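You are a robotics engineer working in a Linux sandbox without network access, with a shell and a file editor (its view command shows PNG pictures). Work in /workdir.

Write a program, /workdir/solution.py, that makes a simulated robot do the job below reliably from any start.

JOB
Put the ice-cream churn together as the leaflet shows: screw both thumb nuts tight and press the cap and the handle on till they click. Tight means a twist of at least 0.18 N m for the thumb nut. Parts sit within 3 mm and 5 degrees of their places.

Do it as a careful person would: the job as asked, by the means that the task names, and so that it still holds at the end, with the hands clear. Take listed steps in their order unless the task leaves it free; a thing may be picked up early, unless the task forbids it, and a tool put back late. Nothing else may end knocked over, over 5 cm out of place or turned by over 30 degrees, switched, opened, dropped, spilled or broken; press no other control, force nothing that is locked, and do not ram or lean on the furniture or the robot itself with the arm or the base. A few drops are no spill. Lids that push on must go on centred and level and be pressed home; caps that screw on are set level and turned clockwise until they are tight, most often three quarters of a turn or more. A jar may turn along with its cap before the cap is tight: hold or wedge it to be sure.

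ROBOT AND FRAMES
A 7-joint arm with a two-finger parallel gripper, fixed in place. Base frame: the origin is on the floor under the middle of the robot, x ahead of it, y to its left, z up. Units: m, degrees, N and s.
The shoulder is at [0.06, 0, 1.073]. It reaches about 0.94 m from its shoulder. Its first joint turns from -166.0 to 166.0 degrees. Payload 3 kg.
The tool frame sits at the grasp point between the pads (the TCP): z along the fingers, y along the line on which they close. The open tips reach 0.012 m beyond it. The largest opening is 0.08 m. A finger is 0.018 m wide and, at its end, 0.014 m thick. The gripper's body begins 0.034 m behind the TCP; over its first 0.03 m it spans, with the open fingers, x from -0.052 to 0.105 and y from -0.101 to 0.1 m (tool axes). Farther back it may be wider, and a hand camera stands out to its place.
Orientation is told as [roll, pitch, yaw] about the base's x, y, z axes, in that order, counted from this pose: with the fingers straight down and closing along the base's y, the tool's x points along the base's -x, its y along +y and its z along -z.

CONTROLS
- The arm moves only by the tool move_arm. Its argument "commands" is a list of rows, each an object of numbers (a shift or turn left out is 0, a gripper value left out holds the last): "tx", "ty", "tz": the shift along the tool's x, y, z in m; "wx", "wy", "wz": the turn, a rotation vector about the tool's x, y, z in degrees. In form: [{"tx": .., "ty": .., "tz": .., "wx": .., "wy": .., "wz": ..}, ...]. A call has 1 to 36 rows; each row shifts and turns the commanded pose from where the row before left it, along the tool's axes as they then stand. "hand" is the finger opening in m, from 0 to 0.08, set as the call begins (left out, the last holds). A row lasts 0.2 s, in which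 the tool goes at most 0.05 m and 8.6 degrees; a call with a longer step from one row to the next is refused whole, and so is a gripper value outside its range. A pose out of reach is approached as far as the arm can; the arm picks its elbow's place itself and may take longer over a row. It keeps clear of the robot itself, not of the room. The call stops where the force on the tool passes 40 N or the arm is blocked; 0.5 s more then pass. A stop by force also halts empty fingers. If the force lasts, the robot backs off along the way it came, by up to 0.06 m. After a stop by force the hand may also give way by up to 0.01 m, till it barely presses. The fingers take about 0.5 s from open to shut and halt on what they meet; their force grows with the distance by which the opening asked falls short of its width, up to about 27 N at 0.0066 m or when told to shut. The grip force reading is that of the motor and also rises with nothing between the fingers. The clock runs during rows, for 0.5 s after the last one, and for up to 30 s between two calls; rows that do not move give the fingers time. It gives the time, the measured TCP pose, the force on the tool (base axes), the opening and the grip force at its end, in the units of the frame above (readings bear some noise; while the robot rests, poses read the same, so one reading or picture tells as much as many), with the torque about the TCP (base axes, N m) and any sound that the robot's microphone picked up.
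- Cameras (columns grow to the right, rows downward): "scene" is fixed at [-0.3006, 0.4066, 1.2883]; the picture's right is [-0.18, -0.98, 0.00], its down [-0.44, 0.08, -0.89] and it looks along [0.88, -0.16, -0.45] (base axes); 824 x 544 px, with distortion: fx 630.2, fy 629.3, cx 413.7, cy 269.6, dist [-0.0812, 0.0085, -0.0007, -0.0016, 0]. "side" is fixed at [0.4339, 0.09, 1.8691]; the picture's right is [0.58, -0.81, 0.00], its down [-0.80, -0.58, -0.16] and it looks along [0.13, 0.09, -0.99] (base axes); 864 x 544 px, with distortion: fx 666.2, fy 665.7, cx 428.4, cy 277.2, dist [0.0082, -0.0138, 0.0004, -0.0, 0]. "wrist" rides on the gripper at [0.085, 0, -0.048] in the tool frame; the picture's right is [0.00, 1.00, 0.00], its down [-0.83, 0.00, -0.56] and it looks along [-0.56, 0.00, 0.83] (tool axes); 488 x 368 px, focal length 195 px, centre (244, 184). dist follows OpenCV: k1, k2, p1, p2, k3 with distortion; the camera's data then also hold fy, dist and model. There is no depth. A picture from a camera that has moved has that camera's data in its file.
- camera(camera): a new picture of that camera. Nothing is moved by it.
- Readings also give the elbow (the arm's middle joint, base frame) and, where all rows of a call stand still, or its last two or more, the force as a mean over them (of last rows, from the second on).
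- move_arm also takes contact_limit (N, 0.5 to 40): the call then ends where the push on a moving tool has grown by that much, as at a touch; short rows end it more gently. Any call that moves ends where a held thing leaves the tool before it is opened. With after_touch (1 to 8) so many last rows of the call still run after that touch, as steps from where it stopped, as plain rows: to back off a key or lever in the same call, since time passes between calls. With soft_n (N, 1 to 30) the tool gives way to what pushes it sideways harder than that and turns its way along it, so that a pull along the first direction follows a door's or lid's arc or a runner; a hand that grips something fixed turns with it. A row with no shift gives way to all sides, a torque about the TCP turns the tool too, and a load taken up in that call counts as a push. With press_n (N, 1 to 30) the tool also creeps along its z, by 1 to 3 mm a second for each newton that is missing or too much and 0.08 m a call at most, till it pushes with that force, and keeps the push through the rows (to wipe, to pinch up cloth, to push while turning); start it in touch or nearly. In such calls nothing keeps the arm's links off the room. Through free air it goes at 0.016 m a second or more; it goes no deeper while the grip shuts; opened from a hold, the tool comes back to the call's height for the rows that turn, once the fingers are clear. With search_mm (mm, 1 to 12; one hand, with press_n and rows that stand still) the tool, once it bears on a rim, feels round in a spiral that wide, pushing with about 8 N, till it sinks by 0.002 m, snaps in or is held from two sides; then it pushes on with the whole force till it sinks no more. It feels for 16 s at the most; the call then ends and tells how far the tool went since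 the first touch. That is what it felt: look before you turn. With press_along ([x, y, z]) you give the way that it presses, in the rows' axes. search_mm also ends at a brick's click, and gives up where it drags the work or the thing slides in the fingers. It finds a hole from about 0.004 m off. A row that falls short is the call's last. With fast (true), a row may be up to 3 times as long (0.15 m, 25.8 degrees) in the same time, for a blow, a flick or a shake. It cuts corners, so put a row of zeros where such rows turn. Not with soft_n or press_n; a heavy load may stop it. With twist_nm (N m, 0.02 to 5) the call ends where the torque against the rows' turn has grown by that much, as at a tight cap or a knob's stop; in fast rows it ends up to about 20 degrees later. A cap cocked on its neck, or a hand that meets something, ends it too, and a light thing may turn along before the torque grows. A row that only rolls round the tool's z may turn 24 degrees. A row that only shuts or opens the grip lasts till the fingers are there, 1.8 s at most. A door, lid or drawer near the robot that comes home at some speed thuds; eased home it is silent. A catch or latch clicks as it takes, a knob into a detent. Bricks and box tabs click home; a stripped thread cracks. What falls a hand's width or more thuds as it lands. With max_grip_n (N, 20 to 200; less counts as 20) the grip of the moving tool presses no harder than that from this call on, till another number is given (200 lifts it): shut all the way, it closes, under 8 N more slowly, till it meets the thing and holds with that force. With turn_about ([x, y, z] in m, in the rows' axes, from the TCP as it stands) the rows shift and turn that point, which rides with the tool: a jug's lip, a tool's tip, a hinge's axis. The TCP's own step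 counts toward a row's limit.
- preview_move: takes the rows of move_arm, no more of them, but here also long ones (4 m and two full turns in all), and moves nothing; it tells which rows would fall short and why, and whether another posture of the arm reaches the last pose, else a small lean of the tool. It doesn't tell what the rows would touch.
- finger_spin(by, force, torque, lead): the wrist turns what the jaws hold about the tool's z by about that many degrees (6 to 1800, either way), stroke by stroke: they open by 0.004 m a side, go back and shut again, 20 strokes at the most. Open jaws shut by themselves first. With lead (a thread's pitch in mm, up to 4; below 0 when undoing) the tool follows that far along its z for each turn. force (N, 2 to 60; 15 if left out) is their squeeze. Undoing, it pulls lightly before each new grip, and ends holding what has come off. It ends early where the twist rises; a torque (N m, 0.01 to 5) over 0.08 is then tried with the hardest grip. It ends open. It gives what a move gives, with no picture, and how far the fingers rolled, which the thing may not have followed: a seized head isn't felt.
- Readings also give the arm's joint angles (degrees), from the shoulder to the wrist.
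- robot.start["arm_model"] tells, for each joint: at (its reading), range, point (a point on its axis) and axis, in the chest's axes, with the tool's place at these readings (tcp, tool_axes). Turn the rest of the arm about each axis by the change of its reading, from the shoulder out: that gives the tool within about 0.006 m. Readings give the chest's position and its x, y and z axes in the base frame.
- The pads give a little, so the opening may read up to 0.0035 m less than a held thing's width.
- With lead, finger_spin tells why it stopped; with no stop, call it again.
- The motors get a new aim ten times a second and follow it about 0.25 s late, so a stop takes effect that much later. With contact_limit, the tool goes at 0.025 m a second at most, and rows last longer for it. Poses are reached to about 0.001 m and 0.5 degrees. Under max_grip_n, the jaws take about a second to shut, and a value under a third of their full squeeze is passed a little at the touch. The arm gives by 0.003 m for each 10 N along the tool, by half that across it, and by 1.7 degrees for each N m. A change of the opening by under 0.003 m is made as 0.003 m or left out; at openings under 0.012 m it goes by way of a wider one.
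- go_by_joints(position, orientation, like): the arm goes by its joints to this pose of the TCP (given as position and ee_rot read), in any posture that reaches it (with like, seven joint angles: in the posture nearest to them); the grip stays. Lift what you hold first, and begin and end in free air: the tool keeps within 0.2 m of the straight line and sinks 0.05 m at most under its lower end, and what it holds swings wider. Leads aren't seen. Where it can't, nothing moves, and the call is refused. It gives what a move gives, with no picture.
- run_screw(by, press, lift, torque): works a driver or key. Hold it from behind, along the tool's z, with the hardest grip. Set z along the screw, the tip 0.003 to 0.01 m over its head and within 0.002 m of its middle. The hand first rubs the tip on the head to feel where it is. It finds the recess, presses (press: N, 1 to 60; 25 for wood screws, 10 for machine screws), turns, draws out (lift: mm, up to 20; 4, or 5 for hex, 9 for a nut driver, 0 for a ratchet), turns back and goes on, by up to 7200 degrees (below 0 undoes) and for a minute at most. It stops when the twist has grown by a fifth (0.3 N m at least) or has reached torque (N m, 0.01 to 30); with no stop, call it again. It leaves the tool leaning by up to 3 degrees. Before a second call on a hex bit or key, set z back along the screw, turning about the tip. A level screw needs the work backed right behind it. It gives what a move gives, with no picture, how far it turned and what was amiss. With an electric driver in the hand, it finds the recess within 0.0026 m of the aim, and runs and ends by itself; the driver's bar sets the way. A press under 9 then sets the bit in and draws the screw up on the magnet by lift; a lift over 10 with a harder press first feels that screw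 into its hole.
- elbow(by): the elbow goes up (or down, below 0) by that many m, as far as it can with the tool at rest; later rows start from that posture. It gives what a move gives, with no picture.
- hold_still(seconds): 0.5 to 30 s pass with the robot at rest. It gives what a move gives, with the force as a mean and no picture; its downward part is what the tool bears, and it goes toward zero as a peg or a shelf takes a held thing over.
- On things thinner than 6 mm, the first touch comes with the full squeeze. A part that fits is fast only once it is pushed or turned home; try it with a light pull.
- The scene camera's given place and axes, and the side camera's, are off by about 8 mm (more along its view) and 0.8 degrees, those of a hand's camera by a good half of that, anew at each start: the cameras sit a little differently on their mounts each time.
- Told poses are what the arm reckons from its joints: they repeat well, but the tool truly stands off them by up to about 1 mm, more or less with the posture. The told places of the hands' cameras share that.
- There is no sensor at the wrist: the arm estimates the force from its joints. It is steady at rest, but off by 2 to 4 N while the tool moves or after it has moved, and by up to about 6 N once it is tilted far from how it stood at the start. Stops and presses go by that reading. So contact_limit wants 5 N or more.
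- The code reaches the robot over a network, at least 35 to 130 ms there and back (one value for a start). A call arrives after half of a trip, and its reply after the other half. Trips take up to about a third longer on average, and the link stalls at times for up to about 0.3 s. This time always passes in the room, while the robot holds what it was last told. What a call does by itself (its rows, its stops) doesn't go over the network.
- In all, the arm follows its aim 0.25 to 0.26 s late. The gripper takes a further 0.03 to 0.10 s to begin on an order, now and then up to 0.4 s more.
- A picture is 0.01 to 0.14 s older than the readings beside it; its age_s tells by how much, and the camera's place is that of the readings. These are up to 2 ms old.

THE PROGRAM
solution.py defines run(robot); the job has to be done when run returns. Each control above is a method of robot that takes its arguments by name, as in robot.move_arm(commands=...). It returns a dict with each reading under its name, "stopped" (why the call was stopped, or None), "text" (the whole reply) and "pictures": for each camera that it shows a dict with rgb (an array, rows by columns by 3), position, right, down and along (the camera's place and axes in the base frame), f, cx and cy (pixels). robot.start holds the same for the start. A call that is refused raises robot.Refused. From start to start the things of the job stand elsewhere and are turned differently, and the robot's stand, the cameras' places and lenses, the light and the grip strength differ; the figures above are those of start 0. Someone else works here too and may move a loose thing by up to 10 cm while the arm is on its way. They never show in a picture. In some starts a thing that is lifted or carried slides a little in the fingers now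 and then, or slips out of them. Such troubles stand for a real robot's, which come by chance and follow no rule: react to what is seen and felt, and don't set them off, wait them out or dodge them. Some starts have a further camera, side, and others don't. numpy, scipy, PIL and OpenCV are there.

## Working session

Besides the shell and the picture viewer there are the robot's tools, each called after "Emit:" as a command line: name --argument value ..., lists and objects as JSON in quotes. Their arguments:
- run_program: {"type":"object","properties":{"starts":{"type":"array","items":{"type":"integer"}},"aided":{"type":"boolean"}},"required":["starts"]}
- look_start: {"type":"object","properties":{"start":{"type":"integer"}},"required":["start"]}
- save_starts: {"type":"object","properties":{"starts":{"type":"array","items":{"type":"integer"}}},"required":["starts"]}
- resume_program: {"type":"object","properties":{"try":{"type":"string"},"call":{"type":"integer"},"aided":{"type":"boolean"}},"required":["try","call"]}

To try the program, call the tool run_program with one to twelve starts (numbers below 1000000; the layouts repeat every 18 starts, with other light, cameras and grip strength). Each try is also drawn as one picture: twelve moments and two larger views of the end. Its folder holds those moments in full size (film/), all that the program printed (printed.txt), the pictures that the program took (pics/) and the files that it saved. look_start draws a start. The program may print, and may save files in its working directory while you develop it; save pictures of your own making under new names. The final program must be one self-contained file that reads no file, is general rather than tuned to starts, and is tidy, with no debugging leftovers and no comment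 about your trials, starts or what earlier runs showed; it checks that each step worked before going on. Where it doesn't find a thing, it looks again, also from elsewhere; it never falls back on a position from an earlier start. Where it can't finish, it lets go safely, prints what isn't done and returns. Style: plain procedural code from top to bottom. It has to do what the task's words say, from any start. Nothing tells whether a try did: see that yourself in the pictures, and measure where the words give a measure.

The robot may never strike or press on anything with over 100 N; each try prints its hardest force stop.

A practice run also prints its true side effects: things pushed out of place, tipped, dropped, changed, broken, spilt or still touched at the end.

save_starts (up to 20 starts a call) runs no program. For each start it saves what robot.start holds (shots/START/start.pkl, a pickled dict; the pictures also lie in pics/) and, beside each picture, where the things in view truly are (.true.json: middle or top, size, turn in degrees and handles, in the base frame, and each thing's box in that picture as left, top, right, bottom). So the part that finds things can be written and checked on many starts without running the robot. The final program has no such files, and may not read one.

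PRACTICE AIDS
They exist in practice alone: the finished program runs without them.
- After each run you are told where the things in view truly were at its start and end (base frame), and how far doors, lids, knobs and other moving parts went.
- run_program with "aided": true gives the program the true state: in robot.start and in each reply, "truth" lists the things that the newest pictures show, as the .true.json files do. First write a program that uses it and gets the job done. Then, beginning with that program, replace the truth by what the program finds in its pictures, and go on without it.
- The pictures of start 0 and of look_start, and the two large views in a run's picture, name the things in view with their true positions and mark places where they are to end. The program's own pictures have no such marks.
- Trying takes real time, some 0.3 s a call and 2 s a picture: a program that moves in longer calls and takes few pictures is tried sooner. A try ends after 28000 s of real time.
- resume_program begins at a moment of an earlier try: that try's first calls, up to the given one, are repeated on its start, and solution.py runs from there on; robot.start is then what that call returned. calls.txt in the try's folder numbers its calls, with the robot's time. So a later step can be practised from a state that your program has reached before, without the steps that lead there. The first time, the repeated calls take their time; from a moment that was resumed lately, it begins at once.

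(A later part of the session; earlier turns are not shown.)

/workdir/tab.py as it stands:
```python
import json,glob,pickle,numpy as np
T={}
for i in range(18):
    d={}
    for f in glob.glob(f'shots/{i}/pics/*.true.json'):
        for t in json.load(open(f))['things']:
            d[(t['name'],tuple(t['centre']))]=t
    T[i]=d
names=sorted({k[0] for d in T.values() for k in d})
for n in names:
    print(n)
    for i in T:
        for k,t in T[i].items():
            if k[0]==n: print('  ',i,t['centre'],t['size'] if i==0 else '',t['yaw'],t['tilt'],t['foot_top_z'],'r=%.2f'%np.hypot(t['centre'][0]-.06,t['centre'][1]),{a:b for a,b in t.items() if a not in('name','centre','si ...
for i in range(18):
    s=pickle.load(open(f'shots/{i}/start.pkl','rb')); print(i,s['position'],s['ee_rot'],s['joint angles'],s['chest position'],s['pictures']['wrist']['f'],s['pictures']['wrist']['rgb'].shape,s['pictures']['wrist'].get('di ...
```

```bash
cd /workdir && ls -la . src dev runs | head -120 && cat src/a_geom.py src/b_parts.py
```

```text
.:
total 52
drwxr-xr-x  9 agent agent 4096 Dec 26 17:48 .
drwxr-xr-x 22 root  root  4096 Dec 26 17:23 ..
drwxr-xr-x  2 agent agent 4096 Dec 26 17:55 dev
drwxr-xr-x  2 agent agent 4096 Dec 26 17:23 pics
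drwxr-xr-x 18 agent agent 4096 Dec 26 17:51 runs
drwxr-xr-x 20 agent agent 4096 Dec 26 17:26 shots
-rw-r--r--  1 agent agent 7492 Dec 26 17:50 solution.py
drwxr-xr-x  2 agent agent 4096 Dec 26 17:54 src
drwxr-xr-x  3 agent agent 4096 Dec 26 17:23 start0
-rw-r--r--  1 agent agent  872 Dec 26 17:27 tab.py
drwxr-xr-x  2 agent agent 4096 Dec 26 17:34 v

dev:
total 84
drwxr-xr-x 2 agent agent 4096 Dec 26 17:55 .
drwxr-xr-x 9 agent agent 4096 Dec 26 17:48 ..
-rw-r--r-- 1 agent agent 3174 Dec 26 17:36 ba.py
-rw-r--r-- 1 agent agent 1213 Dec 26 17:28 base.py
-rw-r--r-- 1 agent agent  788 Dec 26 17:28 e1.py
-rw-r--r-- 1 agent agent 2820 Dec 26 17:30 e2.py
-rw-r--r-- 1 agent agent 1423 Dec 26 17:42 e3.py
-rw-r--r-- 1 agent agent 2046 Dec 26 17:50 e4.py
-rw-r--r-- 1 agent agent 8296 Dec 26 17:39 eng.py
-rw-r--r-- 1 agent agent 1458 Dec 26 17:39 g1.py
-rw-r--r-- 1 agent agent 1256 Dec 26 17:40 g2.py
-rw-r--r-- 1 agent agent 2111 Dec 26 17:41 g3.py
-rw-r--r-- 1 agent agent  984 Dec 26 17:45 h.py
-rw-r--r-- 1 agent agent 1392 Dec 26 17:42 kin.py
-rw-r--r-- 1 agent agent 1749 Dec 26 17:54 lib.py
-rw-r--r-- 1 agent agent 2066 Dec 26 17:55 mounts.pkl
-rw-r--r-- 1 agent agent  908 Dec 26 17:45 ortho.py
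-rw-r--r-- 1 agent agent  625 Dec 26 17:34 sheet.py
-rw-r--r-- 1 agent agent 1028 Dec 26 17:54 t_cal.py

runs:
total 72
drwxr-xr-x 18 agent agent 4096 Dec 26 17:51 .
drwxr-xr-x  9 agent agent 4096 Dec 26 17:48 ..
drwxr-xr-x  3 agent agent 4096 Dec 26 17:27 002_start3
drwxr-xr-x  4 agent agent 4096 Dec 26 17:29 003_start11
drwxr-xr-x  4 agent agent 4096 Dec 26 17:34 004_start11
drwxr-xr-x  4 agent agent 4096 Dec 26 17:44 005_start4
drwxr-xr-x  4 agent agent 4096 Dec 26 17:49 006_start4
drwxr-xr-x  4 agent agent 4096 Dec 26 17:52 007_start0
drwxr-xr-x  4 agent agent 4096 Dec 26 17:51 007_start1
drwxr-xr-x  4 agent agent 4096 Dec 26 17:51 007_start10
drwxr-xr-x  4 agent agent 4096 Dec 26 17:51 007_start12
drwxr-xr-x  4 agent agent 4096 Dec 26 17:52 007_start14
drwxr-xr-x  4 agent agent 4096 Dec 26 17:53 007_start17
drwxr-xr-x  4 agent agent 4096 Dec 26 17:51 007_start2
drwxr-xr-x  4 agent agent 4096 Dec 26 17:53 007_start3
drwxr-xr-x  4 agent agent 4096 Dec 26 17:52 007_start5
drwxr-xr-x  4 agent agent 4096 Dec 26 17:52 007_start6
drwxr-xr-x  4 agent agent 4096 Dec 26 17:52 007_start8

src:
total 40
drwxr-xr-x 2 agent agent  4096 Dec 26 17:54 .
drwxr-xr-x 9 agent agent  4096 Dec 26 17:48 ..
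-rw-r--r-- 1 agent agent  1863 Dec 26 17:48 a_geom.py
-rw-r--r-- 1 agent agent  4595 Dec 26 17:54 b_parts.py
-rw-r--r-- 1 agent agent 10532 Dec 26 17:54 c_vision.py
-rw-r--r-- 1 agent agent  3583 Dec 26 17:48 d_arm.py
-rw-r--r-- 1 agent agent   779 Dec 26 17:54 e_clear.py
"""Assemble the ice-cream churn in the leaflet's order.

Every part is measured by fitting its shape to the edges in the hand camera's pictures.
A part that lies on its side is stood up first. Each step is checked before the next one.
Poses are 4 x 4 matrices in the base frame; a part's origin is the middle of its underside.
"""
import cv2
import numpy as np
from numpy.linalg import inv, norm
from scipy.optimize import least_squares
from scipy.spatial.transform import Rotation

MM = 0.001
X, Y, UP = np.eye(3)
FINGERS_DOWN = np.diag([-1.0, 1.0, -1.0])


class Trouble(Exception):
    """A step did not go as planned."""


# ---------------------------------------------------------------- geometry

def unit(v):
    v = np.asarray(v, float)
    return v / np.maximum(norm(v, axis=-1, keepdims=True), 1e-12)


def turn(rotvec):
    return Rotation.from_rotvec(rotvec).as_matrix()


def about(axis, degrees):
    return turn(unit(axis) * np.radians(degrees))


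def pose(R=np.eye(3), p=(0, 0, 0)):
    T = np.eye(4)
    T[:3, :3], T[:3, 3] = R, p
    return T


def shifted(T, step):
    return pose(T[:3, :3], T[:3, 3] + step)


def apply(T, points):
    return np.asarray(points) @ T[:3, :3].T + T[:3, 3]


def angle(a, b):
    return float(np.degrees(np.arccos(np.clip(unit(a) @ unit(b), -1, 1))))


def heading(v):
    return float(np.degrees(np.arctan2(v[1], v[0])))


def wrap(degrees, period=360):
    return (degrees + period / 2) % period - period / 2


def swing(a, b):
    """The shortest turn that takes direction a to direction b."""
    axis = np.cross(a, b)
    if norm(axis) < 1e-9:
        axis = np.cross(a, [0.6, 0.8, 0.01])
    return about(axis, angle(a, b))


def hand_axes(yaw, lean=0.0):
    """Tool axes with the camera looking toward yaw; a positive lean lifts the camera."""
    return about(UP, yaw) @ about(Y, lean) @ FINGERS_DOWN


# ---------------------------------------------------------------- shapes (given in mm)

def lathe(profile, x=0.0, cut=False):
    """A body of revolution from its (radius, height) corners; with cut it is a hole."""
    corners = np.array(profile, float) * MM
    floor = corners[:, 1].min() - MM
    cells = np.round((corners - [0, floor]) * 1e4).astype(np.int32)
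    grid = np.zeros(cells.max(0)[::-1] + 12, np.uint8)
    cv2.fillPoly(grid, [cells], 1)
    grid = (cv2.dilate if cut else cv2.erode)(grid, np.ones((5, 5), np.uint8))
    return dict(corners=corners, at=X * x * MM, grid=grid > 0, floor=floor, cut=cut)


def rod(radius, z0, z1, x=0.0, cut=False):
    return lathe([(0, z0), (radius, z0), (radius, z1), (0, z1)], x, cut)


def block(x0, x1, y, z0, z1, cut=False):
    return dict(low=np.array([x0, -y, z0]) * MM, high=np.array([x1, y, z1]) * MM, cut=cut)


def inside(solids, points):
    hit = np.zeros(points.shape[:-1], bool)
    for s in solids:
        if "grid" in s:
            rows, columns = s["grid"].shape
            i = np.clip((points[..., 2] - s["floor"]) * 1e4, 0, rows - 1)
            j = np.minimum(np.hypot(points[..., 0] - s["at"][0], points[..., 1]) * 1e4, columns - 1)
            here = s["grid"][i.astype(int), j.astype(int)]
        else:
            skin = (-0.2 if s["cut"] else 0.2) * MM
            here = ((points > s["low"] + skin) & (points < s["high"] - skin)).all(-1)
        hit = hit & ~here if s["cut"] else hit | here
    return hit


def circle(radius, z, count):
    a = np.linspace(0, 2 * np.pi, count, endpoint=False)
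    return np.c_[radius * np.cos(a), radius * np.sin(a), np.full(count, z)]


def lattice(low, high, gap):
    ticks = [np.linspace(a, b, int(np.ceil((b - a) / gap)) + 1) for a, b in zip(low, high)]
    return np.stack(np.meshgrid(*ticks, indexing="ij"), -1).reshape(-1, len(ticks))


def surface(solids, gap):
    """Points all over the outside of the solids."""
    points = []
    for s in solids:
        if s["cut"]:
            continue
        if "grid" in s:
            for a, b in zip(s["corners"], np.roll(s["corners"], -1, 0)):
                for r, z in np.linspace(a, b, int(norm(b - a) / gap) + 1, endpoint=False):
                    points.append(circle(r, z, int(2 * np.pi * r / gap) + 1) + s["at"])
        else:
            p = lattice(s["low"], s["high"], gap)
            points.append(p[(np.isclose(p, s["low"]) | np.isclose(p, s["high"])).any(1)])
    return np.vstack(points)


def shape(solids, gap=3, is_round=False):
    cloud = surface(solids, gap * MM)
    low, high = cloud.min(0), cloud.max(0)
    return dict(solids=solids, cloud=cloud, middle=(low + high) / 2, size=norm(high - low),
                height=high[2], round=is_round)


STUD_X = 98 * MM
PIN_X = 61 * MM
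SHAPES = {
    "tub": shape([lathe([(0, 0), (79, 0), (86.8, 110), (75.9, 110), (68.7, 14), (0, 14)]),
                  lathe([(49, 14), (56.4, 14), (56.4, 21), (49, 21)]),
                  block(86.7, 109.2, 13.1, 71, 151.7), rod(3.9, 151.7, 177.2, 98),
                  block(-109.2, -86.7, 13.1, 71, 151.7), rod(3.9, 151.7, 177.2, -98)], 5),
    "can": shape([lathe([(0, 0), (48, 0), (48, 112), (45.4, 112), (45.4, 4), (0, 4)])], 5, True),
    "dasher": shape([rod(5.9, 0, 156), block(-3.9, 3.9, 3.9, 156, 176), rod(3.5, 176, 185),
                     block(34.7, 42.2, 2.6, 17, 93), block(-42.2, -34.7, 2.6, 17, 93)]),
    "lid": shape([lathe([(6.5, 8), (49, 8), (49, 0), (52.4, 0), (52.4, 7.6), (51, 12), (15.9, 12),
                         (15.9, 29), (6.5, 29)])], 4, True),
    "bridge": shape([block(-112.8, 112.8, 18.8, 0, 12), rod(9.6, 0, 12, cut=True),
                     rod(4.5, 0, 12, 98, cut=True), rod(4.5, 0, 12, -98, cut=True)], 4),
    "nut": shape([lathe([(4.1, 0), (8.1, 0), (8.1, 5.4), (13.8, 5.4), (13.8, 16), (4.1, 16)])],
                 2.5, True),
    "bush": shape([lathe([(6.5, 0), (8.1, 0), (9.3, 2.5), (9.3, 10.4), (14, 10.4), (14, 21),
                          (6.5, 21)])], 2.5, True),
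    "crank": shape([block(-11.8, 11.8, 11.8, 0, 18), block(11.8, 70.6, 7.8, 0, 9.6),
                    rod(4.3, 9.6, 29.6, 61), block(-4.2, 4.2, 4.2, 0, 18, cut=True)]),
    "cap": shape([lathe([(3.8, 0), (9.6, 0), (9.6, 14), (5, 17), (0, 17), (0, 10), (3.8, 10)])],
                 2.5, True),
    "handle": shape([lathe([(4.6, 0), (9.1, 0), (13.3, 37.8), (7.8, 43.8), (0, 43.8), (0, 20),
                            (4.6, 20)])], 2.5, True),
    "wide board": shape([block(-119.7, 119.7, 129.6, 0, 9.6)], 5),
    "narrow board": shape([block(-109.7, 109.7, 129.6, 0, 9.6)], 5),
}
```

```bash
cd /workdir && cat src/c_vision.py src/d_arm.py src/e_clear.py
```

```text
# ---------------------------------------------------------------- fitting shapes to pictures

MOUNT = {"error": np.eye(4)}


def make_view(picture, tool, width):
    """A picture with what is needed to measure in it."""
    told = pose(np.c_[picture["right"], picture["down"], picture["along"]], picture["position"])
    lab = cv2.cvtColor(picture["rgb"].astype(np.float32) / 255, cv2.COLOR_RGB2Lab)
    view = dict(told=told, tool=tool, width=width, rgb=picture["rgb"], f=picture["f"],
                centre=np.array([picture["cx"], picture["cy"]]) - 0.5,
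                lab=cv2.GaussianBlur(lab * np.float32([2, 2.5, 2.5]), (0, 0), 0.5))
    return mounted(view)


def mounted(view):
    """Set the view's camera on its measured mount, and mask the hand in the picture."""
    view["T"] = view["told"] @ MOUNT["error"]
    free = np.ones(view["rgb"].shape[:2], np.uint8)
    for low, high in hand_boxes(view["width"])[:FINGER_BOXES + 1]:
        corners = lattice(low - MM, high + MM, 1.0)
        corners[:, 2] = np.maximum(corners[:, 2], -0.045)
        outline = cv2.convexHull(np.int32(project(view, apply(view["tool"], corners))))
        cv2.fillConvexPoly(free, outline, 0)
    view["free"] = free > 0
    return view


def project(view, points):
    local = (points - view["T"][:3, 3]) @ view["T"][:3, :3]
    return local[..., :2] / np.maximum(local[..., 2:], 5 * MM) * view["f"] + view["centre"]


def rays(view, pixels):
    flat = (np.asarray(pixels, float) - view["centre"]) / view["f"]
    return unit(np.c_[flat, np.ones(len(flat))] @ view["T"][:3, :3].T)


def in_sight(view, pixels):
    rows, columns = view["free"].shape
    ok = (pixels > 3).all(-1) & (pixels[..., 0] < columns - 4) & (pixels[..., 1] < rows - 4)
    ok[ok] = view["free"][pixels[ok][:, 1].astype(int), pixels[ok][:, 0].astype(int)]
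    return ok


def sample(image, pixels):
    return cv2.remap(image, pixels.astype(np.float32), None, cv2.INTER_CUBIC,
                     borderMode=cv2.BORDER_REPLICATE)


def contour(solids, eye, gap):
    """Points and directions along the solids' creases, and their outlines as seen from eye."""
    points, directions, lines = [], [], []
    for s in solids:
        if "grid" in s:
            ex, ey, ez = eye - s["at"]
            for (r0, z0), (r1, z1) in zip(s["corners"], np.roll(s["corners"], -1, 0)):
                if r0 > 0:
                    ring = circle(r0, z0, max(8, int(2 * np.pi * r0 / gap)))
                    points.append(ring + s["at"])
                    directions.append(np.c_[-ring[:, 1], ring[:, 0], 0 * ring[:, 2]] / r0)
                if z0 == z1 or r0 + r1 == 0 or s["cut"]:
                    continue
                graze = (r0 + (r1 - r0) * (ez - z0) / (z1 - z0)) / (np.hypot(ex, ey) + 1e-9)
                for side in (1, -1) if abs(graze) < 1 else ():
                    a = np.arctan2(ey, ex) + side * np.arccos(graze)
                    out = np.array([np.cos(a), np.sin(a), 0])
                    lines.append((s["at"] + r0 * out + z0 * UP, s["at"] + r1 * out + z1 * UP))
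        else:
            for k in range(3):
                for bits in range(8):
                    upper = np.array([bits & 1, bits & 2, bits & 4], bool)
                    if not upper[k]:
                        a = np.where(upper, s["high"], s["low"])
                        lines.append((a, np.where(np.arange(3) == k, s["high"], a)))
    for a, b in lines:
        n = int(norm(b - a) / gap + 0.5)
        points.append(a + np.outer((np.arange(n) + 0.5) / max(n, 1), b - a))
        directions.append(np.tile(unit(b - a), (n, 1)))
    return np.vstack(points), np.vstack(directions)


def hidden(kind, T, points, eye):
    """Which points the part at T hides from the eye."""
    part = SHAPES[kind]
    points, eye = apply(inv(T), points) - part["middle"], apply(inv(T), eye) - part["middle"]
    way = unit(eye - points)
    nearest = -(points * way).sum(1)
    half = np.sqrt(np.maximum(part["size"] ** 2 / 4 - (points ** 2).sum(1) + nearest ** 2, 0))
    first, last = np.maximum(nearest - half, 0), nearest + half
    near = last > first
    steps = np.linspace(first[near], last[near], int(min(part["size"] / MM, 130)), axis=1)
    result = np.zeros(len(points), bool)
    result[near] = inside(part["solids"], (points + part["middle"])[near, None]
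                          + way[near, None] * steps[..., None]).any(1)
    return result


def seen_edges(kind, T, view, others):
    """The part's edge points that the view shows, in the part's own frame."""
    eye = view["T"][:3, 3]
    distance = norm(eye - apply(T, SHAPES[kind]["middle"]))
    gap = max(2.5 * distance / view["f"], SHAPES[kind]["size"] / 70)
    points, directions = contour(SHAPES[kind]["solids"], apply(inv(T), eye), gap)
    world = apply(T, points)
    ok = in_sight(view, project(view, world))
    for other, where in [(kind, T), *others]:
        ok[ok] = ~hidden(other, where, world[ok], eye)
    return points[ok], directions[ok]


def find_edges(view, points, directions, T, span):
    """For each edge point: how far across it the picture's edge lies, and how clear that is."""
    world = apply(T, points)
    pixels = project(view, world)
    along = unit(project(view, world + 0.1 * MM * directions @ T[:3, :3].T) - pixels)
    across = np.c_[along[:, 1], -along[:, 0]]
    ticks = np.arange(-span - 1.5, span + 1.51, 0.5)
    line = pixels[:, None] + ticks[:, None] * across[:, None]
    colours = sum(sample(view["lab"], line + k * along[:, None]) for k in (-1, 0, 1)) / 3
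    slope = norm(colours[:, 2:] - colours[:, :-2], axis=2)
    before, here, after, ticks = slope[:, :-2], slope[:, 1:-1], slope[:, 2:], ticks[2:-2]
    clear = (here >= after) * (here > before) * (here > 2.5) * here / (here + 10)
    best = np.arange(len(here)), (clear * np.exp(-0.5 * (ticks / (0.6 * span)) ** 2)).argmax(1)
    bend = np.minimum(before[best] - 2 * here[best] + after[best], -1e-6)
    offset = (ticks[best[1]] + 0.25 * (before[best] - after[best]) / bend) * (clear[best] > 0)
    local = (world - view["T"][:3, 3]) @ view["T"][:3, :3]
    gain = np.c_[across, -(across * local[:, :2]).sum(1) / local[:, 2]] * view["f"] / local[:, 2:]
    return world, gain @ view["T"][:3, :3].T, offset, clear[best]


def robust_step(J, offset, weight, span, damping, bias=0.0):
    step = np.zeros(J.shape[1])
    for _ in range(4):
        k = weight / (1 + ((offset - J @ step) / (0.25 * span)) ** 2)
        step = np.linalg.solve(J.T @ (k[:, None] * J) + np.diag(damping), J.T @ (k * offset) - bias)
    return step


ANY_WAY = np.eye(6)
UPRIGHT = np.eye(6)[[0, 1, 2, 5]]
SLIDING = np.eye(6)[[0, 1, 5]]


def fit(kind, T, views, spans=(6, 4, 2.5, 1.5, 1.5), freedom=ANY_WAY, others=()):
    """Move the part's pose till its edges lie on those in the views; gives pose and score.

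    The rows of freedom are the shifts and turns (about the part's middle) that are allowed.
    """
    damping = freedom ** 2 @ [1e4, 1e4, 1e4, 2, 2, 2]
    for span in spans:
        edges = [(view, *seen_edges(kind, T, view, others)) for view in views]
        edges = [e for e in edges if len(e[1])]
        if sum(len(e[1]) for e in edges) < 12:
            return T, 0.0
        for _ in range(3):
            found = [find_edges(*e, T, span) for e in edges]
            world, gain, offset, weight = map(np.concatenate, zip(*found))
            middle = apply(T, SHAPES[kind]["middle"])
            J = np.c_[gain, np.cross(world - middle, gain)] @ freedom.T
            step = robust_step(J, offset, weight, span, damping) @ freedom
            R = turn(step[3:])
            T = pose(R, middle + step[:3] - R @ middle) @ T
    return T, float(np.mean(weight * np.exp(-0.5 * (offset / 0.7) ** 2)))


# ---------------------------------------------------------------- the camera's mount

def matched_features(views):
    """Pairs of pixels that show the same spot in two views."""
    sift = cv2.SIFT_create(contrastThreshold=0.015, enable_precise_upscale=True)
    features = []
    for view in views:
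        mask = cv2.erode(np.uint8(view["free"]), np.ones((41, 41), np.uint8))
        keys, codes = sift.detectAndCompute(cv2.cvtColor(view["rgb"], cv2.COLOR_RGB2GRAY), mask)
        if len(keys) > 10:
            features.append((view, np.array([k.pt for k in keys]), codes))
    pairs = []
    for i, (a, spots_a, codes_a) in enumerate(features):
        for b, spots_b, codes_b in features[:i]:
            good = [m for m, n in cv2.BFMatcher().knnMatch(codes_a, codes_b, k=2)
                    if m.distance < 0.72 * n.distance]
            if len(good) > 5 and norm(a["T"][:3, 3] - b["T"][:3, 3]) > 0.03:
                pairs.append((a, b, spots_a[[m.queryIdx for m in good]],
                              spots_b[[m.trainIdx for m in good]]))
    return pairs


def ray_gaps(a, b, spots_a, spots_b):
    """By how many pixels the rays through matched spots miss each other."""
    u, v, base = rays(a, spots_a), rays(b, spots_b), unit(b["T"][:3, 3] - a["T"][:3, 3])
    scale = np.hypot(norm(np.cross(base, u), axis=1), norm(np.cross(base, v), axis=1))
    return a["f"] * (np.cross(u, v) @ base) / scale


def mount_from_features(views, pairs):
    def gaps(x):
        MOUNT["error"] = pose(turn(x[3:]), x[:3])
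        for view in views:
            view["T"] = view["told"] @ MOUNT["error"]
        return np.concatenate([ray_gaps(*pair) for pair in pairs])

    x = np.zeros(6)
    for scale in (3.0, 1.0, 0.3):
        x = least_squares(gaps, x, loss="cauchy", f_scale=scale, x_scale=[MM] * 3 + [3 * MM] * 3).x
    return int((abs(gaps(x)) < 0.7).sum())


def mount_from_tub(views, T):
    """Refine the mount and the tub's pose together; gives that pose."""
    for span in (3, 2, 1.5, 1.5, 1.5):
        blocks = []
        for view in views:
            points, directions = seen_edges("tub", T, view, ())
            if len(points):
                world, gain, offset, weight = find_edges(view, points, directions, T, span)
                R, eye = view["T"][:3, :3], view["T"][:3, 3]
                J = np.c_[gain, np.cross(world - T[:3, 3], gain)[:, 2],
                          -gain @ R, -np.cross(world - eye, gain) @ R]
                blocks.append((J, offset, weight))
        step = robust_step(*map(np.concatenate, zip(*blocks)), span, np.full(10, 100.0))
        T = pose(turn(UP * step[3]) @ T[:3, :3], T[:3, 3] + step[:3])
        MOUNT["error"] = MOUNT["error"] @ pose(turn(step[7:]), step[4:7])
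        for view in views:
            mounted(view)
    return T


# ---------------------------------------------------------------- the arm

ARM = {}
NOW = {}


def note(reply):
    R = Rotation.from_euler("xyz", reply["ee_rot"], degrees=True).as_matrix() @ FINGERS_DOWN
    NOW.update(tool=pose(R, reply["position"]), joints=np.array(reply["joint angles"]),
               width=reply["gripper_width"], reply=reply)
    return reply


def learn_arm(start):
    model = start["arm_model"]
    chest = pose(np.array(start["chest axes"]).T, start["chest position"])
    ARM.update(at=np.array(model["at"]), range=np.array(model["range"]),
               point=apply(chest, model["point"]), axis=unit(model["axis"]) @ chest[:3, :3].T,
               tool=chest @ pose(np.array(model["tool_axes"]).T, model["tcp"]))
    note(start)


def forward(joints):
    """The tool's pose, and a point and the axis of each joint."""
    T, points, axes = np.eye(4), [], []
    turns = turn(ARM["axis"] * np.radians(joints - ARM["at"])[:, None])
    for p, a, R in zip(ARM["point"], ARM["axis"], turns):
        points.append(apply(T, p))
        axes.append(T[:3, :3] @ a)
        T = T @ pose(R, p - R @ p)
    return T @ ARM["tool"], np.array(points), np.array(axes)


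def solve(T, joints, settle=0.0):
    """Joint angles near the given ones that reach T, or None; settle draws the elbow upward."""
    q = np.array(joints, float)
    low, high = ARM["range"].T
    for i in range(50):
        F, points, axes = forward(q)
        spin = Rotation.from_matrix(T[:3, :3] @ F[:3, :3].T).as_rotvec()
        error = np.r_[T[:3, 3] - F[:3, 3], 0.3 * spin]
        J = np.c_[np.cross(axes, F[:3, 3] - points), 0.3 * axes].T
        back = J.T @ inv(J @ J.T + 1e-4 * np.eye(6))
        pull = -np.radians(q) * [0, 0, settle, 0, 0, 0, 0] * (i < 20)
        step = np.degrees(back @ error + pull - back @ J @ pull)
        q = np.clip(q + step * min(1, 20 / max(abs(step).max(), 1e-9)), low + 6, high - 6)
        if abs(step).max() < 0.05:
            break
    return q if norm(error) < 1 * MM else None


def bearing(point):
    return heading(point - ARM["point"][0])


def posture(T):
    """An elbow-up posture for the tool pose T, or None."""
    base = bearing(T[:3, 3])
    middle = ARM["range"][6].mean()
    roll = middle + wrap(base - (heading(T[:3, 1]) - 90) - middle)
    return solve(T, [base, 20, 0, 110, 0, 50, roll], settle=0.5)


def rows_to(T, step=0.04, degrees=8.0):
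    """Rows for a straight way from the tool's pose to T."""
    R, shift = NOW["tool"][:3, :3], T[:3, 3] - NOW["tool"][:3, 3]
    spin = Rotation.from_matrix(R.T @ T[:3, :3]).as_rotvec()
    n = int(max(1, np.ceil(norm(shift) / step), np.ceil(np.degrees(norm(spin)) / degrees)))
    rows = []
    for i in range(n):
        values = np.r_[(R @ turn(spin * i / n)).T @ shift, np.degrees(spin)] / n
        rows.append(dict(zip(("tx", "ty", "tz", "wx", "wy", "wz"), map(float, values))))
    return rows


def move(robot, T, step=0.04, degrees=8.0, **options):
    """Go straight to T; tells whether the way was free."""
    rows = rows_to(T, step, degrees)
    for i in range(0, len(rows), 36):
        if note(robot.move_arm(commands=rows[i:i + 36], **options))["stopped"]:
            return False
    return True


def by_joints(robot, T, joints):
    rpy = Rotation.from_matrix(T[:3, :3] @ FINGERS_DOWN).as_euler("xyz", degrees=True)
    try:
        reply = robot.go_by_joints(position=T[:3, 3].tolist(), orientation=rpy.tolist(),
                                   like=joints.tolist())
    except robot.Refused:
        return False
    return not note(reply)["stopped"]


# ---------------------------------------------------------------- keeping clear

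FINGER_BOXES = 6


def hand_boxes(width):
    """The hand as boxes in the tool frame: fingers, palm, and what is mounted behind it."""
    w = width / MM / 2
    finger = [(9, w, w + 14, -9, 12), (10, w + 7, w + 21, -22, -9), (11, w + 12, w + 27, -35, -22)]
    boxes = [((-x, y0, z0), (x, y1, z1)) for x, y0, y1, z0, z1 in finger]
    boxes += [((-x, -y1, z0), (x, -y0, z1)) for x, y0, y1, z0, z1 in finger]
    boxes += [((-23, -103, -60), (23, 103, -35)), ((-32, -104, -112), (32, 116, -60)),
              ((-53, -25, -88), (-23, 25, -46)), ((72, -17, -92), (112, 17, -46)),
              ((23, -10, -105), (75, 10, -70)), ((-46, -80, -165), (75, 46, -108))]
    return np.array(boxes) * MM
```

```bash
cd /workdir && cat dev/lib.py dev/sheet.py dev/t_cal.py dev/e4.py; python3 tab.py | head -80
```

```text
import sys,glob,json,pickle,time; sys.path.insert(0,'/workdir/dev')
from sheet import *
for _f in sorted(glob.glob('/workdir/src/*.py')): exec(compile(open(_f).read(),_f,'exec'),globals())
np.set_printoptions(precision=2,suppress=True,linewidth=170)
NAMES={'churn tub':'tub','churn can':'can','churn dasher':'dasher','can lid':'lid','churn bridge':'bridge','white bush':'bush','red crank':'crank','thumb nut':'nut','shaft cap':'cap','crank handle':'handle','crank board':'wide board','dasher board':'narrow board','leaflet':'leaflet'}
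SURVEYS={int(f.split('start')[1].split('/')[0]):f for f in sorted(glob.glob('/workdir/runs/00[67]_start*/pics.pkl'))}
def load(i):
    D=pickle.load(open(SURVEYS[i],'rb')); MOUNT['error']=np.eye(4); learn_arm(D['start'])
    V=[dict(make_view(q['pic'],pose(q['R'],q['pos']),q['width']),tag=q['tag']) for q in D['pics']]
    tr={}
    for q in D['pics']:
        for t in q['truth']: tr[(NAMES[t['name']],tuple(t['centre']))]=t
    return V,[(k[0],t) for k,t in tr.items()]
def draw(items,view,size=300,pad=1.3,others=(),whole=False):
    uv=np.vstack([project(view,apply(T,seen_edges(k,T,view,others)[0])) for k,T in items]+[np.zeros((0,2))])
    if whole:
        im=cv2.resize(bgr(view),None,fx=whole,fy=whole,interpolation=cv2.INTER_CUBIC); uv=(uv+.5)*whole-.5
    else:
        b=project(view,apply(items[0][1],SHAPES[items[0][0]]['cloud']))
        c=(b.min(0)+b.max(0))/2; r=min(250,(b.max(0)-b.min(0)).max()/2*pad)
        k=size/(2*r); A=np.array([[k,0,size/2-k*c[0]],[0,k,size/2-k*c[1]]])
        im=cv2.warpAffine(bgr(view),A,(size,size),flags=cv2.INTER_CUBIC); uv=uv@A[:,:2].T+A[:,2]
    for u in uv: cv2.circle(im,(int(round(u[0])),int(round(u[1]))),1 if not whole else 0,(255,0,255),-1)
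    return im
import pickle,sys,cv2,numpy as np
def sheet(ims,out,cols=4,sc=1.0):
    ims=[cv2.resize(i,None,fx=sc,fy=sc,interpolation=cv2.INTER_CUBIC) if sc!=1 else i for i in ims]
    h=max(i.shape[0] for i in ims); w=max(i.shape[1] for i in ims)
    ims=[cv2.copyMakeBorder(i,0,h-i.shape[0],0,w-i.shape[1],cv2.BORDER_CONSTANT) for i in ims]
    while len(ims)%cols: ims.append(np.zeros_like(ims[0]))
    cv2.imwrite(out,np.vstack([np.hstack(ims[k:k+cols]) for k in range(0,len(ims),cols)]))
def bgr(p): return np.ascontiguousarray(p['rgb'][:,:,::-1])
def lab(i,t): i=i.copy(); cv2.putText(i,str(t),(4,14),0,0.5,(0,255,255),1); return i
from lib import *
ims=[];M={}
for i in SURVEYS:
    V,tr=load(i); t0=time.time()
    t=[t for k,t in tr if k=='tub'][0]; T0=pose(about(UP,t['yaw']),t['centre'][:2]+[0.74])
    cal=[v for v in V if v['tag']=='cal']
    pairs=matched_features(V); n=mount_from_features(V,pairs); [mounted(v) for v in V]
    E1=MOUNT['error'].copy(); T,s=fit('tub',T0,cal,freedom=UPRIGHT); t1=time.time()
    T2=mount_from_tub(cal,T); E2=MOUNT['error'].copy(); T2,s2=fit('tub',T2,cal,(1.5,),freedom=UPRIGHT); [mounted(v) for v in V]
    Rt=cal[0]['tool'][:3,:3].T@cal[0]['told'][:3,:3]
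    f=lambda E:np.r_[Rt@E[:3,3]*1000,np.degrees(Rotation.from_matrix(E[:3,:3]).as_rotvec())]
    print(i,n,'sift',f(E1),'tub-sift',f(E2)-f(E1),'err',(T[:3,3]-T0[:3,3])*1000,(T2[:3,3]-T0[:3,3])*1000,'%.2f %.2f'%(s,s2),'%.1fs %.1fs'%(t1-t0,time.time()-t1))
    M[i]=E2
    v=V[5]; im=bgr(v); e=cv2.Canny(np.uint8(v['free'])*255,50,100); im[e>0]=(255,0,255); ims.append(im[220:])
sheet(ims,'/workdir/v/t.png',3); pickle.dump(M,open('/workdir/dev/mounts.pkl','wb'))
import pickle
PICS=[]
def snap(robot,tag):
    note(robot.hold_still(seconds=0.5))
    r=robot.camera(camera='wrist'); p=r['pictures']['wrist']
    PICS.append(dict(tag=tag,pic=p,pos=NOW['tool'][:3,3].copy(),R=NOW['tool'][:3,:3].copy(),truth=r.get('truth'),width=NOW['width'],q=NOW['joints']))
def jgo(robot,p,R,tag):
    T=pose(R,p); q=posture(T)
    if q is None: print('no ik',tag); return
    if not by_joints(robot,T,q): print('failed',tag,NOW['reply']['stopped'])
    snap(robot,tag)
def run(robot):
    learn_arm(robot.start)
    c=robot.start['pictures']['scene']; aim=c['position']+c['along']*(0.75-c['position'][2])/c['along'][2]
    az=bearing(aim); print('az',az)
    move(robot,pose(NOW['tool'][:3,:3],[*NOW['tool'][:2,3],1.15]))
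    jgo(robot,[0.06+0.4*np.cos(np.radians(az)),0.4*np.sin(np.radians(az)),1.15],hand_axes(az),'first')
    t=[t for t in PICS[0]['truth']+robot.start['truth'] if t['name']=='churn tub'][0]
    h=t['yaw']+90; B=pose(about(UP,t['yaw']),t['centre'][:2]+[0.74])
    for (u,v,z,yaw,lean) in ((0,-.02,.29,-90,0),(0,-.02,.29,-45,0),(0,-.02,.29,0,0),(0,-.02,.29,45,0),(0,-.02,.29,90,0),(0,-.02,.29,160,0),(-.07,0,.27,60,25),(.07,0,.27,-60,25),(-.09,-.06,.27,-55,-22),(.09,-.06,.27,55,-22)):
        jgo(robot,apply(B,[u,v,z]),hand_axes(h+yaw,lean),'cal')
    for (u,v,z,yaw,lean) in ((.3,-.12,.31,0,5),(.24,-.02,.31,-90,5),(0,-.12,.33,0,10),(-.3,-.12,.31,0,5),(-.24,-.02,.31,90,5)):
        jgo(robot,apply(B,[u,v,z]),hand_axes(h+yaw,lean),'survey')
    pickle.dump(dict(pics=PICS,start={k:v for k,v in robot.start.items() if k!='pictures'}),open('pics.pkl','wb'))
    T=NOW['tool'].copy()
    if STEPTEST:
      for d in ([.0003,0,0],[.0003,0,0],[-.0003,0,0],[0,.0002,0],[0,.0005,0],[0,0,-.0005],[0,0,-0.05],[0,0,0],[0.03,0,0],[0,0,0]):
        T=shifted(T,d); move(robot,T); e=NOW['tool'][:3,3]-T[:3,3]; f=NOW['reply']['wrist_force']; note(robot.hold_still(seconds=0.5)); print(d,np.round(e*1000,2),np.round((NOW['tool'][:3,3]-T[:3,3])*1000,2),NOW['reply']['ee_rot'],f,NOW['reply']['wrist_force'])
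STEPTEST=0
can lid
   0 [0.272, 0.351, 0.764] [0.105, 0.105, 0.029] 12.0 0 [0.75, 0.779] r=0.41 
   1 [0.361, 0.432, 0.764]  32.0 0 [0.75, 0.779] r=0.53 
   2 [0.155, 0.609, 0.761]  -8.0 8 [0.738, 0.784] r=0.62 
   3 [0.525, 0.541, 0.762]  -33.0 8 [0.738, 0.785] r=0.71 
   4 [0.043, 0.519, 0.761]  49.0 7 [0.739, 0.782] r=0.52 
   5 [0.143, 0.501, 0.763]  -122.0 9 [0.738, 0.787] r=0.51 
   6 [0.189, 0.579, 0.764]  -141.0 0 [0.75, 0.779] r=0.59 
   7 [0.261, 0.423, 0.764]  -113.0 0 [0.75, 0.779] r=0.47 
   8 [0.314, 0.262, 0.754]  141.0 0 [0.74, 0.769] r=0.36 
   9 [0.196, 0.619, 0.761]  -45.0 7 [0.739, 0.782] r=0.63 
   10 [0.163, 0.513, 0.76]  128.0 6 [0.738, 0.783] r=0.52 
   11 [0.31, 0.207, 0.754]  -159.0 0 [0.74, 0.769] r=0.32 
   12 [0.085, 0.474, 0.761]  -140.0 7 [0.738, 0.784] r=0.47 
   13 [0.16, 0.479, 0.762]  -116.0 8 [0.738, 0.785] r=0.49 
   14 [0.239, 0.294, 0.761]  56.0 16 [0.73, 0.792] r=0.34 
   15 [0.161, 0.623, 0.762]  164.0 9 [0.738, 0.787] r=0.63 
   16 [0.235, 0.411, 0.764]  -153.0 0 [0.75, 0.779] r=0.45 
   17 [0.177, 0.524, 0.764]  11.0 11 [0.736, 0.792] r=0.54 
churn bridge
   0 [0.82, 0.071, 0.756] [0.226, 0.038, 0.012] 141.0 0 [0.75, 0.762] r=0.76 
   1 [0.906, 0.114, 0.756]  -21.0 0 [0.75, 0.762] r=0.85 
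   2 [0.774, 0.265, 0.756]  -47.0 0 [0.75, 0.762] r=0.76 
   3 [0.793, 0.206, 0.756]  -122.0 0 [0.75, 0.762] r=0.76 
   4 [0.689, 0.192, 0.756]  -60.0 0 [0.75, 0.762] r=0.66 
   5 [0.739, 0.166, 0.756]  -45.0 0 [0.75, 0.762] r=0.70 
   6 [0.841, 0.192, 0.746]  -141.0 0 [0.74, 0.752] r=0.80 
   7 [0.846, 0.244, 0.753]  21.0 4 [0.74, 0.766] r=0.82 
   8 [0.821, 0.187, 0.753]  51.0 4 [0.74, 0.766] r=0.78 
   9 [0.774, 0.202, 0.756]  -45.0 0 [0.75, 0.762] r=0.74 
   10 [0.778, 0.23, 0.756]  -115.0 0 [0.75, 0.762] r=0.75 
   11 [0.753, 0.184, 0.746]  119.0 0 [0.74, 0.752] r=0.72 
   12 [0.844, 0.158, 0.746]  123.0 0 [0.74, 0.752] r=0.80 
   13 [0.829, 0.071, 0.753]  176.0 4 [0.74, 0.766] r=0.77 
   14 [0.797, 0.141, 0.756]  -39.0 0 [0.75, 0.762] r=0.75 
   15 [0.868, 0.326, 0.746]  125.0 0 [0.74, 0.752] r=0.87 
   16 [0.742, -0.108, 0.746]  21.0 0 [0.74, 0.752] r=0.69 
   17 [0.737, 0.192, 0.756]  -69.0 0 [0.75, 0.762] r=0.70 
churn can
   0 [0.465, 0.113, 0.796] [0.096, 0.096, 0.112] 50.0 0 [0.74, 0.852] r=0.42 
   1 [0.457, 0.203, 0.796]  -146.0 0 [0.74, 0.852] r=0.45 
   2 [0.316, 0.39, 0.796]  -143.0 0 [0.74, 0.852] r=0.47 
   3 [0.506, 0.15, 0.796]  -133.0 0 [0.74, 0.852] r=0.47 
   4 [0.215, 0.418, 0.806]  109.0 0 [0.75, 0.862] r=0.45 
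   5 [0.308, 0.402, 0.806]  -42.0 0 [0.75, 0.862] r=0.47 
   6 [0.369, 0.372, 0.796]  169.0 0 [0.74, 0.852] r=0.48 
   7 [0.465, 0.214, 0.796]  94.0 0 [0.74, 0.852] r=0.46 
   8 [0.466, 0.573, 0.796]  132.0 0 [0.74, 0.852] r=0.70 
   9 [0.383, 0.296, 0.796]  23.0 0 [0.74, 0.852] r=0.44 
   10 [0.27, 0.407, 0.806]  101.0 0 [0.75, 0.862] r=0.46 
   11 [0.265, 0.39, 0.806]  -42.0 0 [0.75, 0.862] r=0.44 
   12 [0.213, 0.266, 0.803]  49.0 11 [0.736, 0.871] r=0.31 
   13 [0.303, 0.233, 0.802]  55.0 8 [0.739, 0.865] r=0.34 
   14 [0.455, 0.502, 0.802]  -45.0 8 [0.739, 0.865] r=0.64 
   15 [0.281, 0.543, 0.806]  52.0 0 [0.75, 0.862] r=0.59 
   16 [0.309, 0.221, 0.796]  -114.0 0 [0.74, 0.852] r=0.33 
   17 [0.282, 0.334, 0.806]  -10.0 0 [0.75, 0.862] r=0.40 
churn dasher
   0 [0.359, 0.503, 0.843] [0.085, 0.012, 0.185] -47.0 0 [0.75, 0.935] r=0.59 
   1 [0.371, 0.582, 0.843]  -46.0 0 [0.75, 0.935] r=0.66 
   2 [0.337, 0.667, 0.843]  -52.0 0 [0.75, 0.935] r=0.72 
   3 [0.394, 0.556, 0.843]  -39.0 0 [0.75, 0.935] r=0.65 
   4 [0.224, 0.587, 0.843]  -40.0 0 [0.75, 0.935] r=0.61 
   5 [0.289, 0.591, 0.843]  -38.0 0 [0.75, 0.935] r=0.63 
   6 [0.315, 0.723, 0.843]  -49.0 0 [0.75, 0.935] r=0.77 
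   7 [0.345, 0.633, 0.843]  -48.0 0 [0.75, 0.935] r=0.69 
   8 [0.313, 0.545, 0.843]  -47.0 0 [0.75, 0.935] r=0.60 
   9 [0.336, 0.634, 0.843]  -39.0 0 [0.75, 0.935] r=0.69 
   10 [0.36, 0.598, 0.843]  -44.0 0 [0.75, 0.935] r=0.67 
   11 [0.246, 0.514, 0.843]  -42.0 0 [0.75, 0.935] r=0.55 
   12 [0.271, 0.536, 0.843]  -50.0 0 [0.75, 0.935] r=0.58 
   13 [0.298, 0.5, 0.843]  -44.0 0 [0.75, 0.935] r=0.55 
   14 [0.346, 0.505, 0.843]  -54.0 0 [0.75, 0.935] r=0.58 
   15 [0.301, 0.673, 0.843]  -38.0 0 [0.75, 0.935] r=0.71 
   16 [0.266, 0.542, 0.843]  -49.0 0 [0.75, 0.935] r=0.58 
   17 [0.316, 0.57, 0.843]  -44.0 0 [0.75, 0.935] r=0.62 
churn tub
   0 [0.593, 0.269, 0.829] [0.22, 0.174, 0.178] -52.0 0 [0.74, 0.918] r=0.60 
   1 [0.581, 0.334, 0.829]  -51.0 0 [0.74, 0.918] r=0.62 
   2 [0.559, 0.469, 0.829]  -48.0 0 [0.74, 0.918] r=0.68 
```

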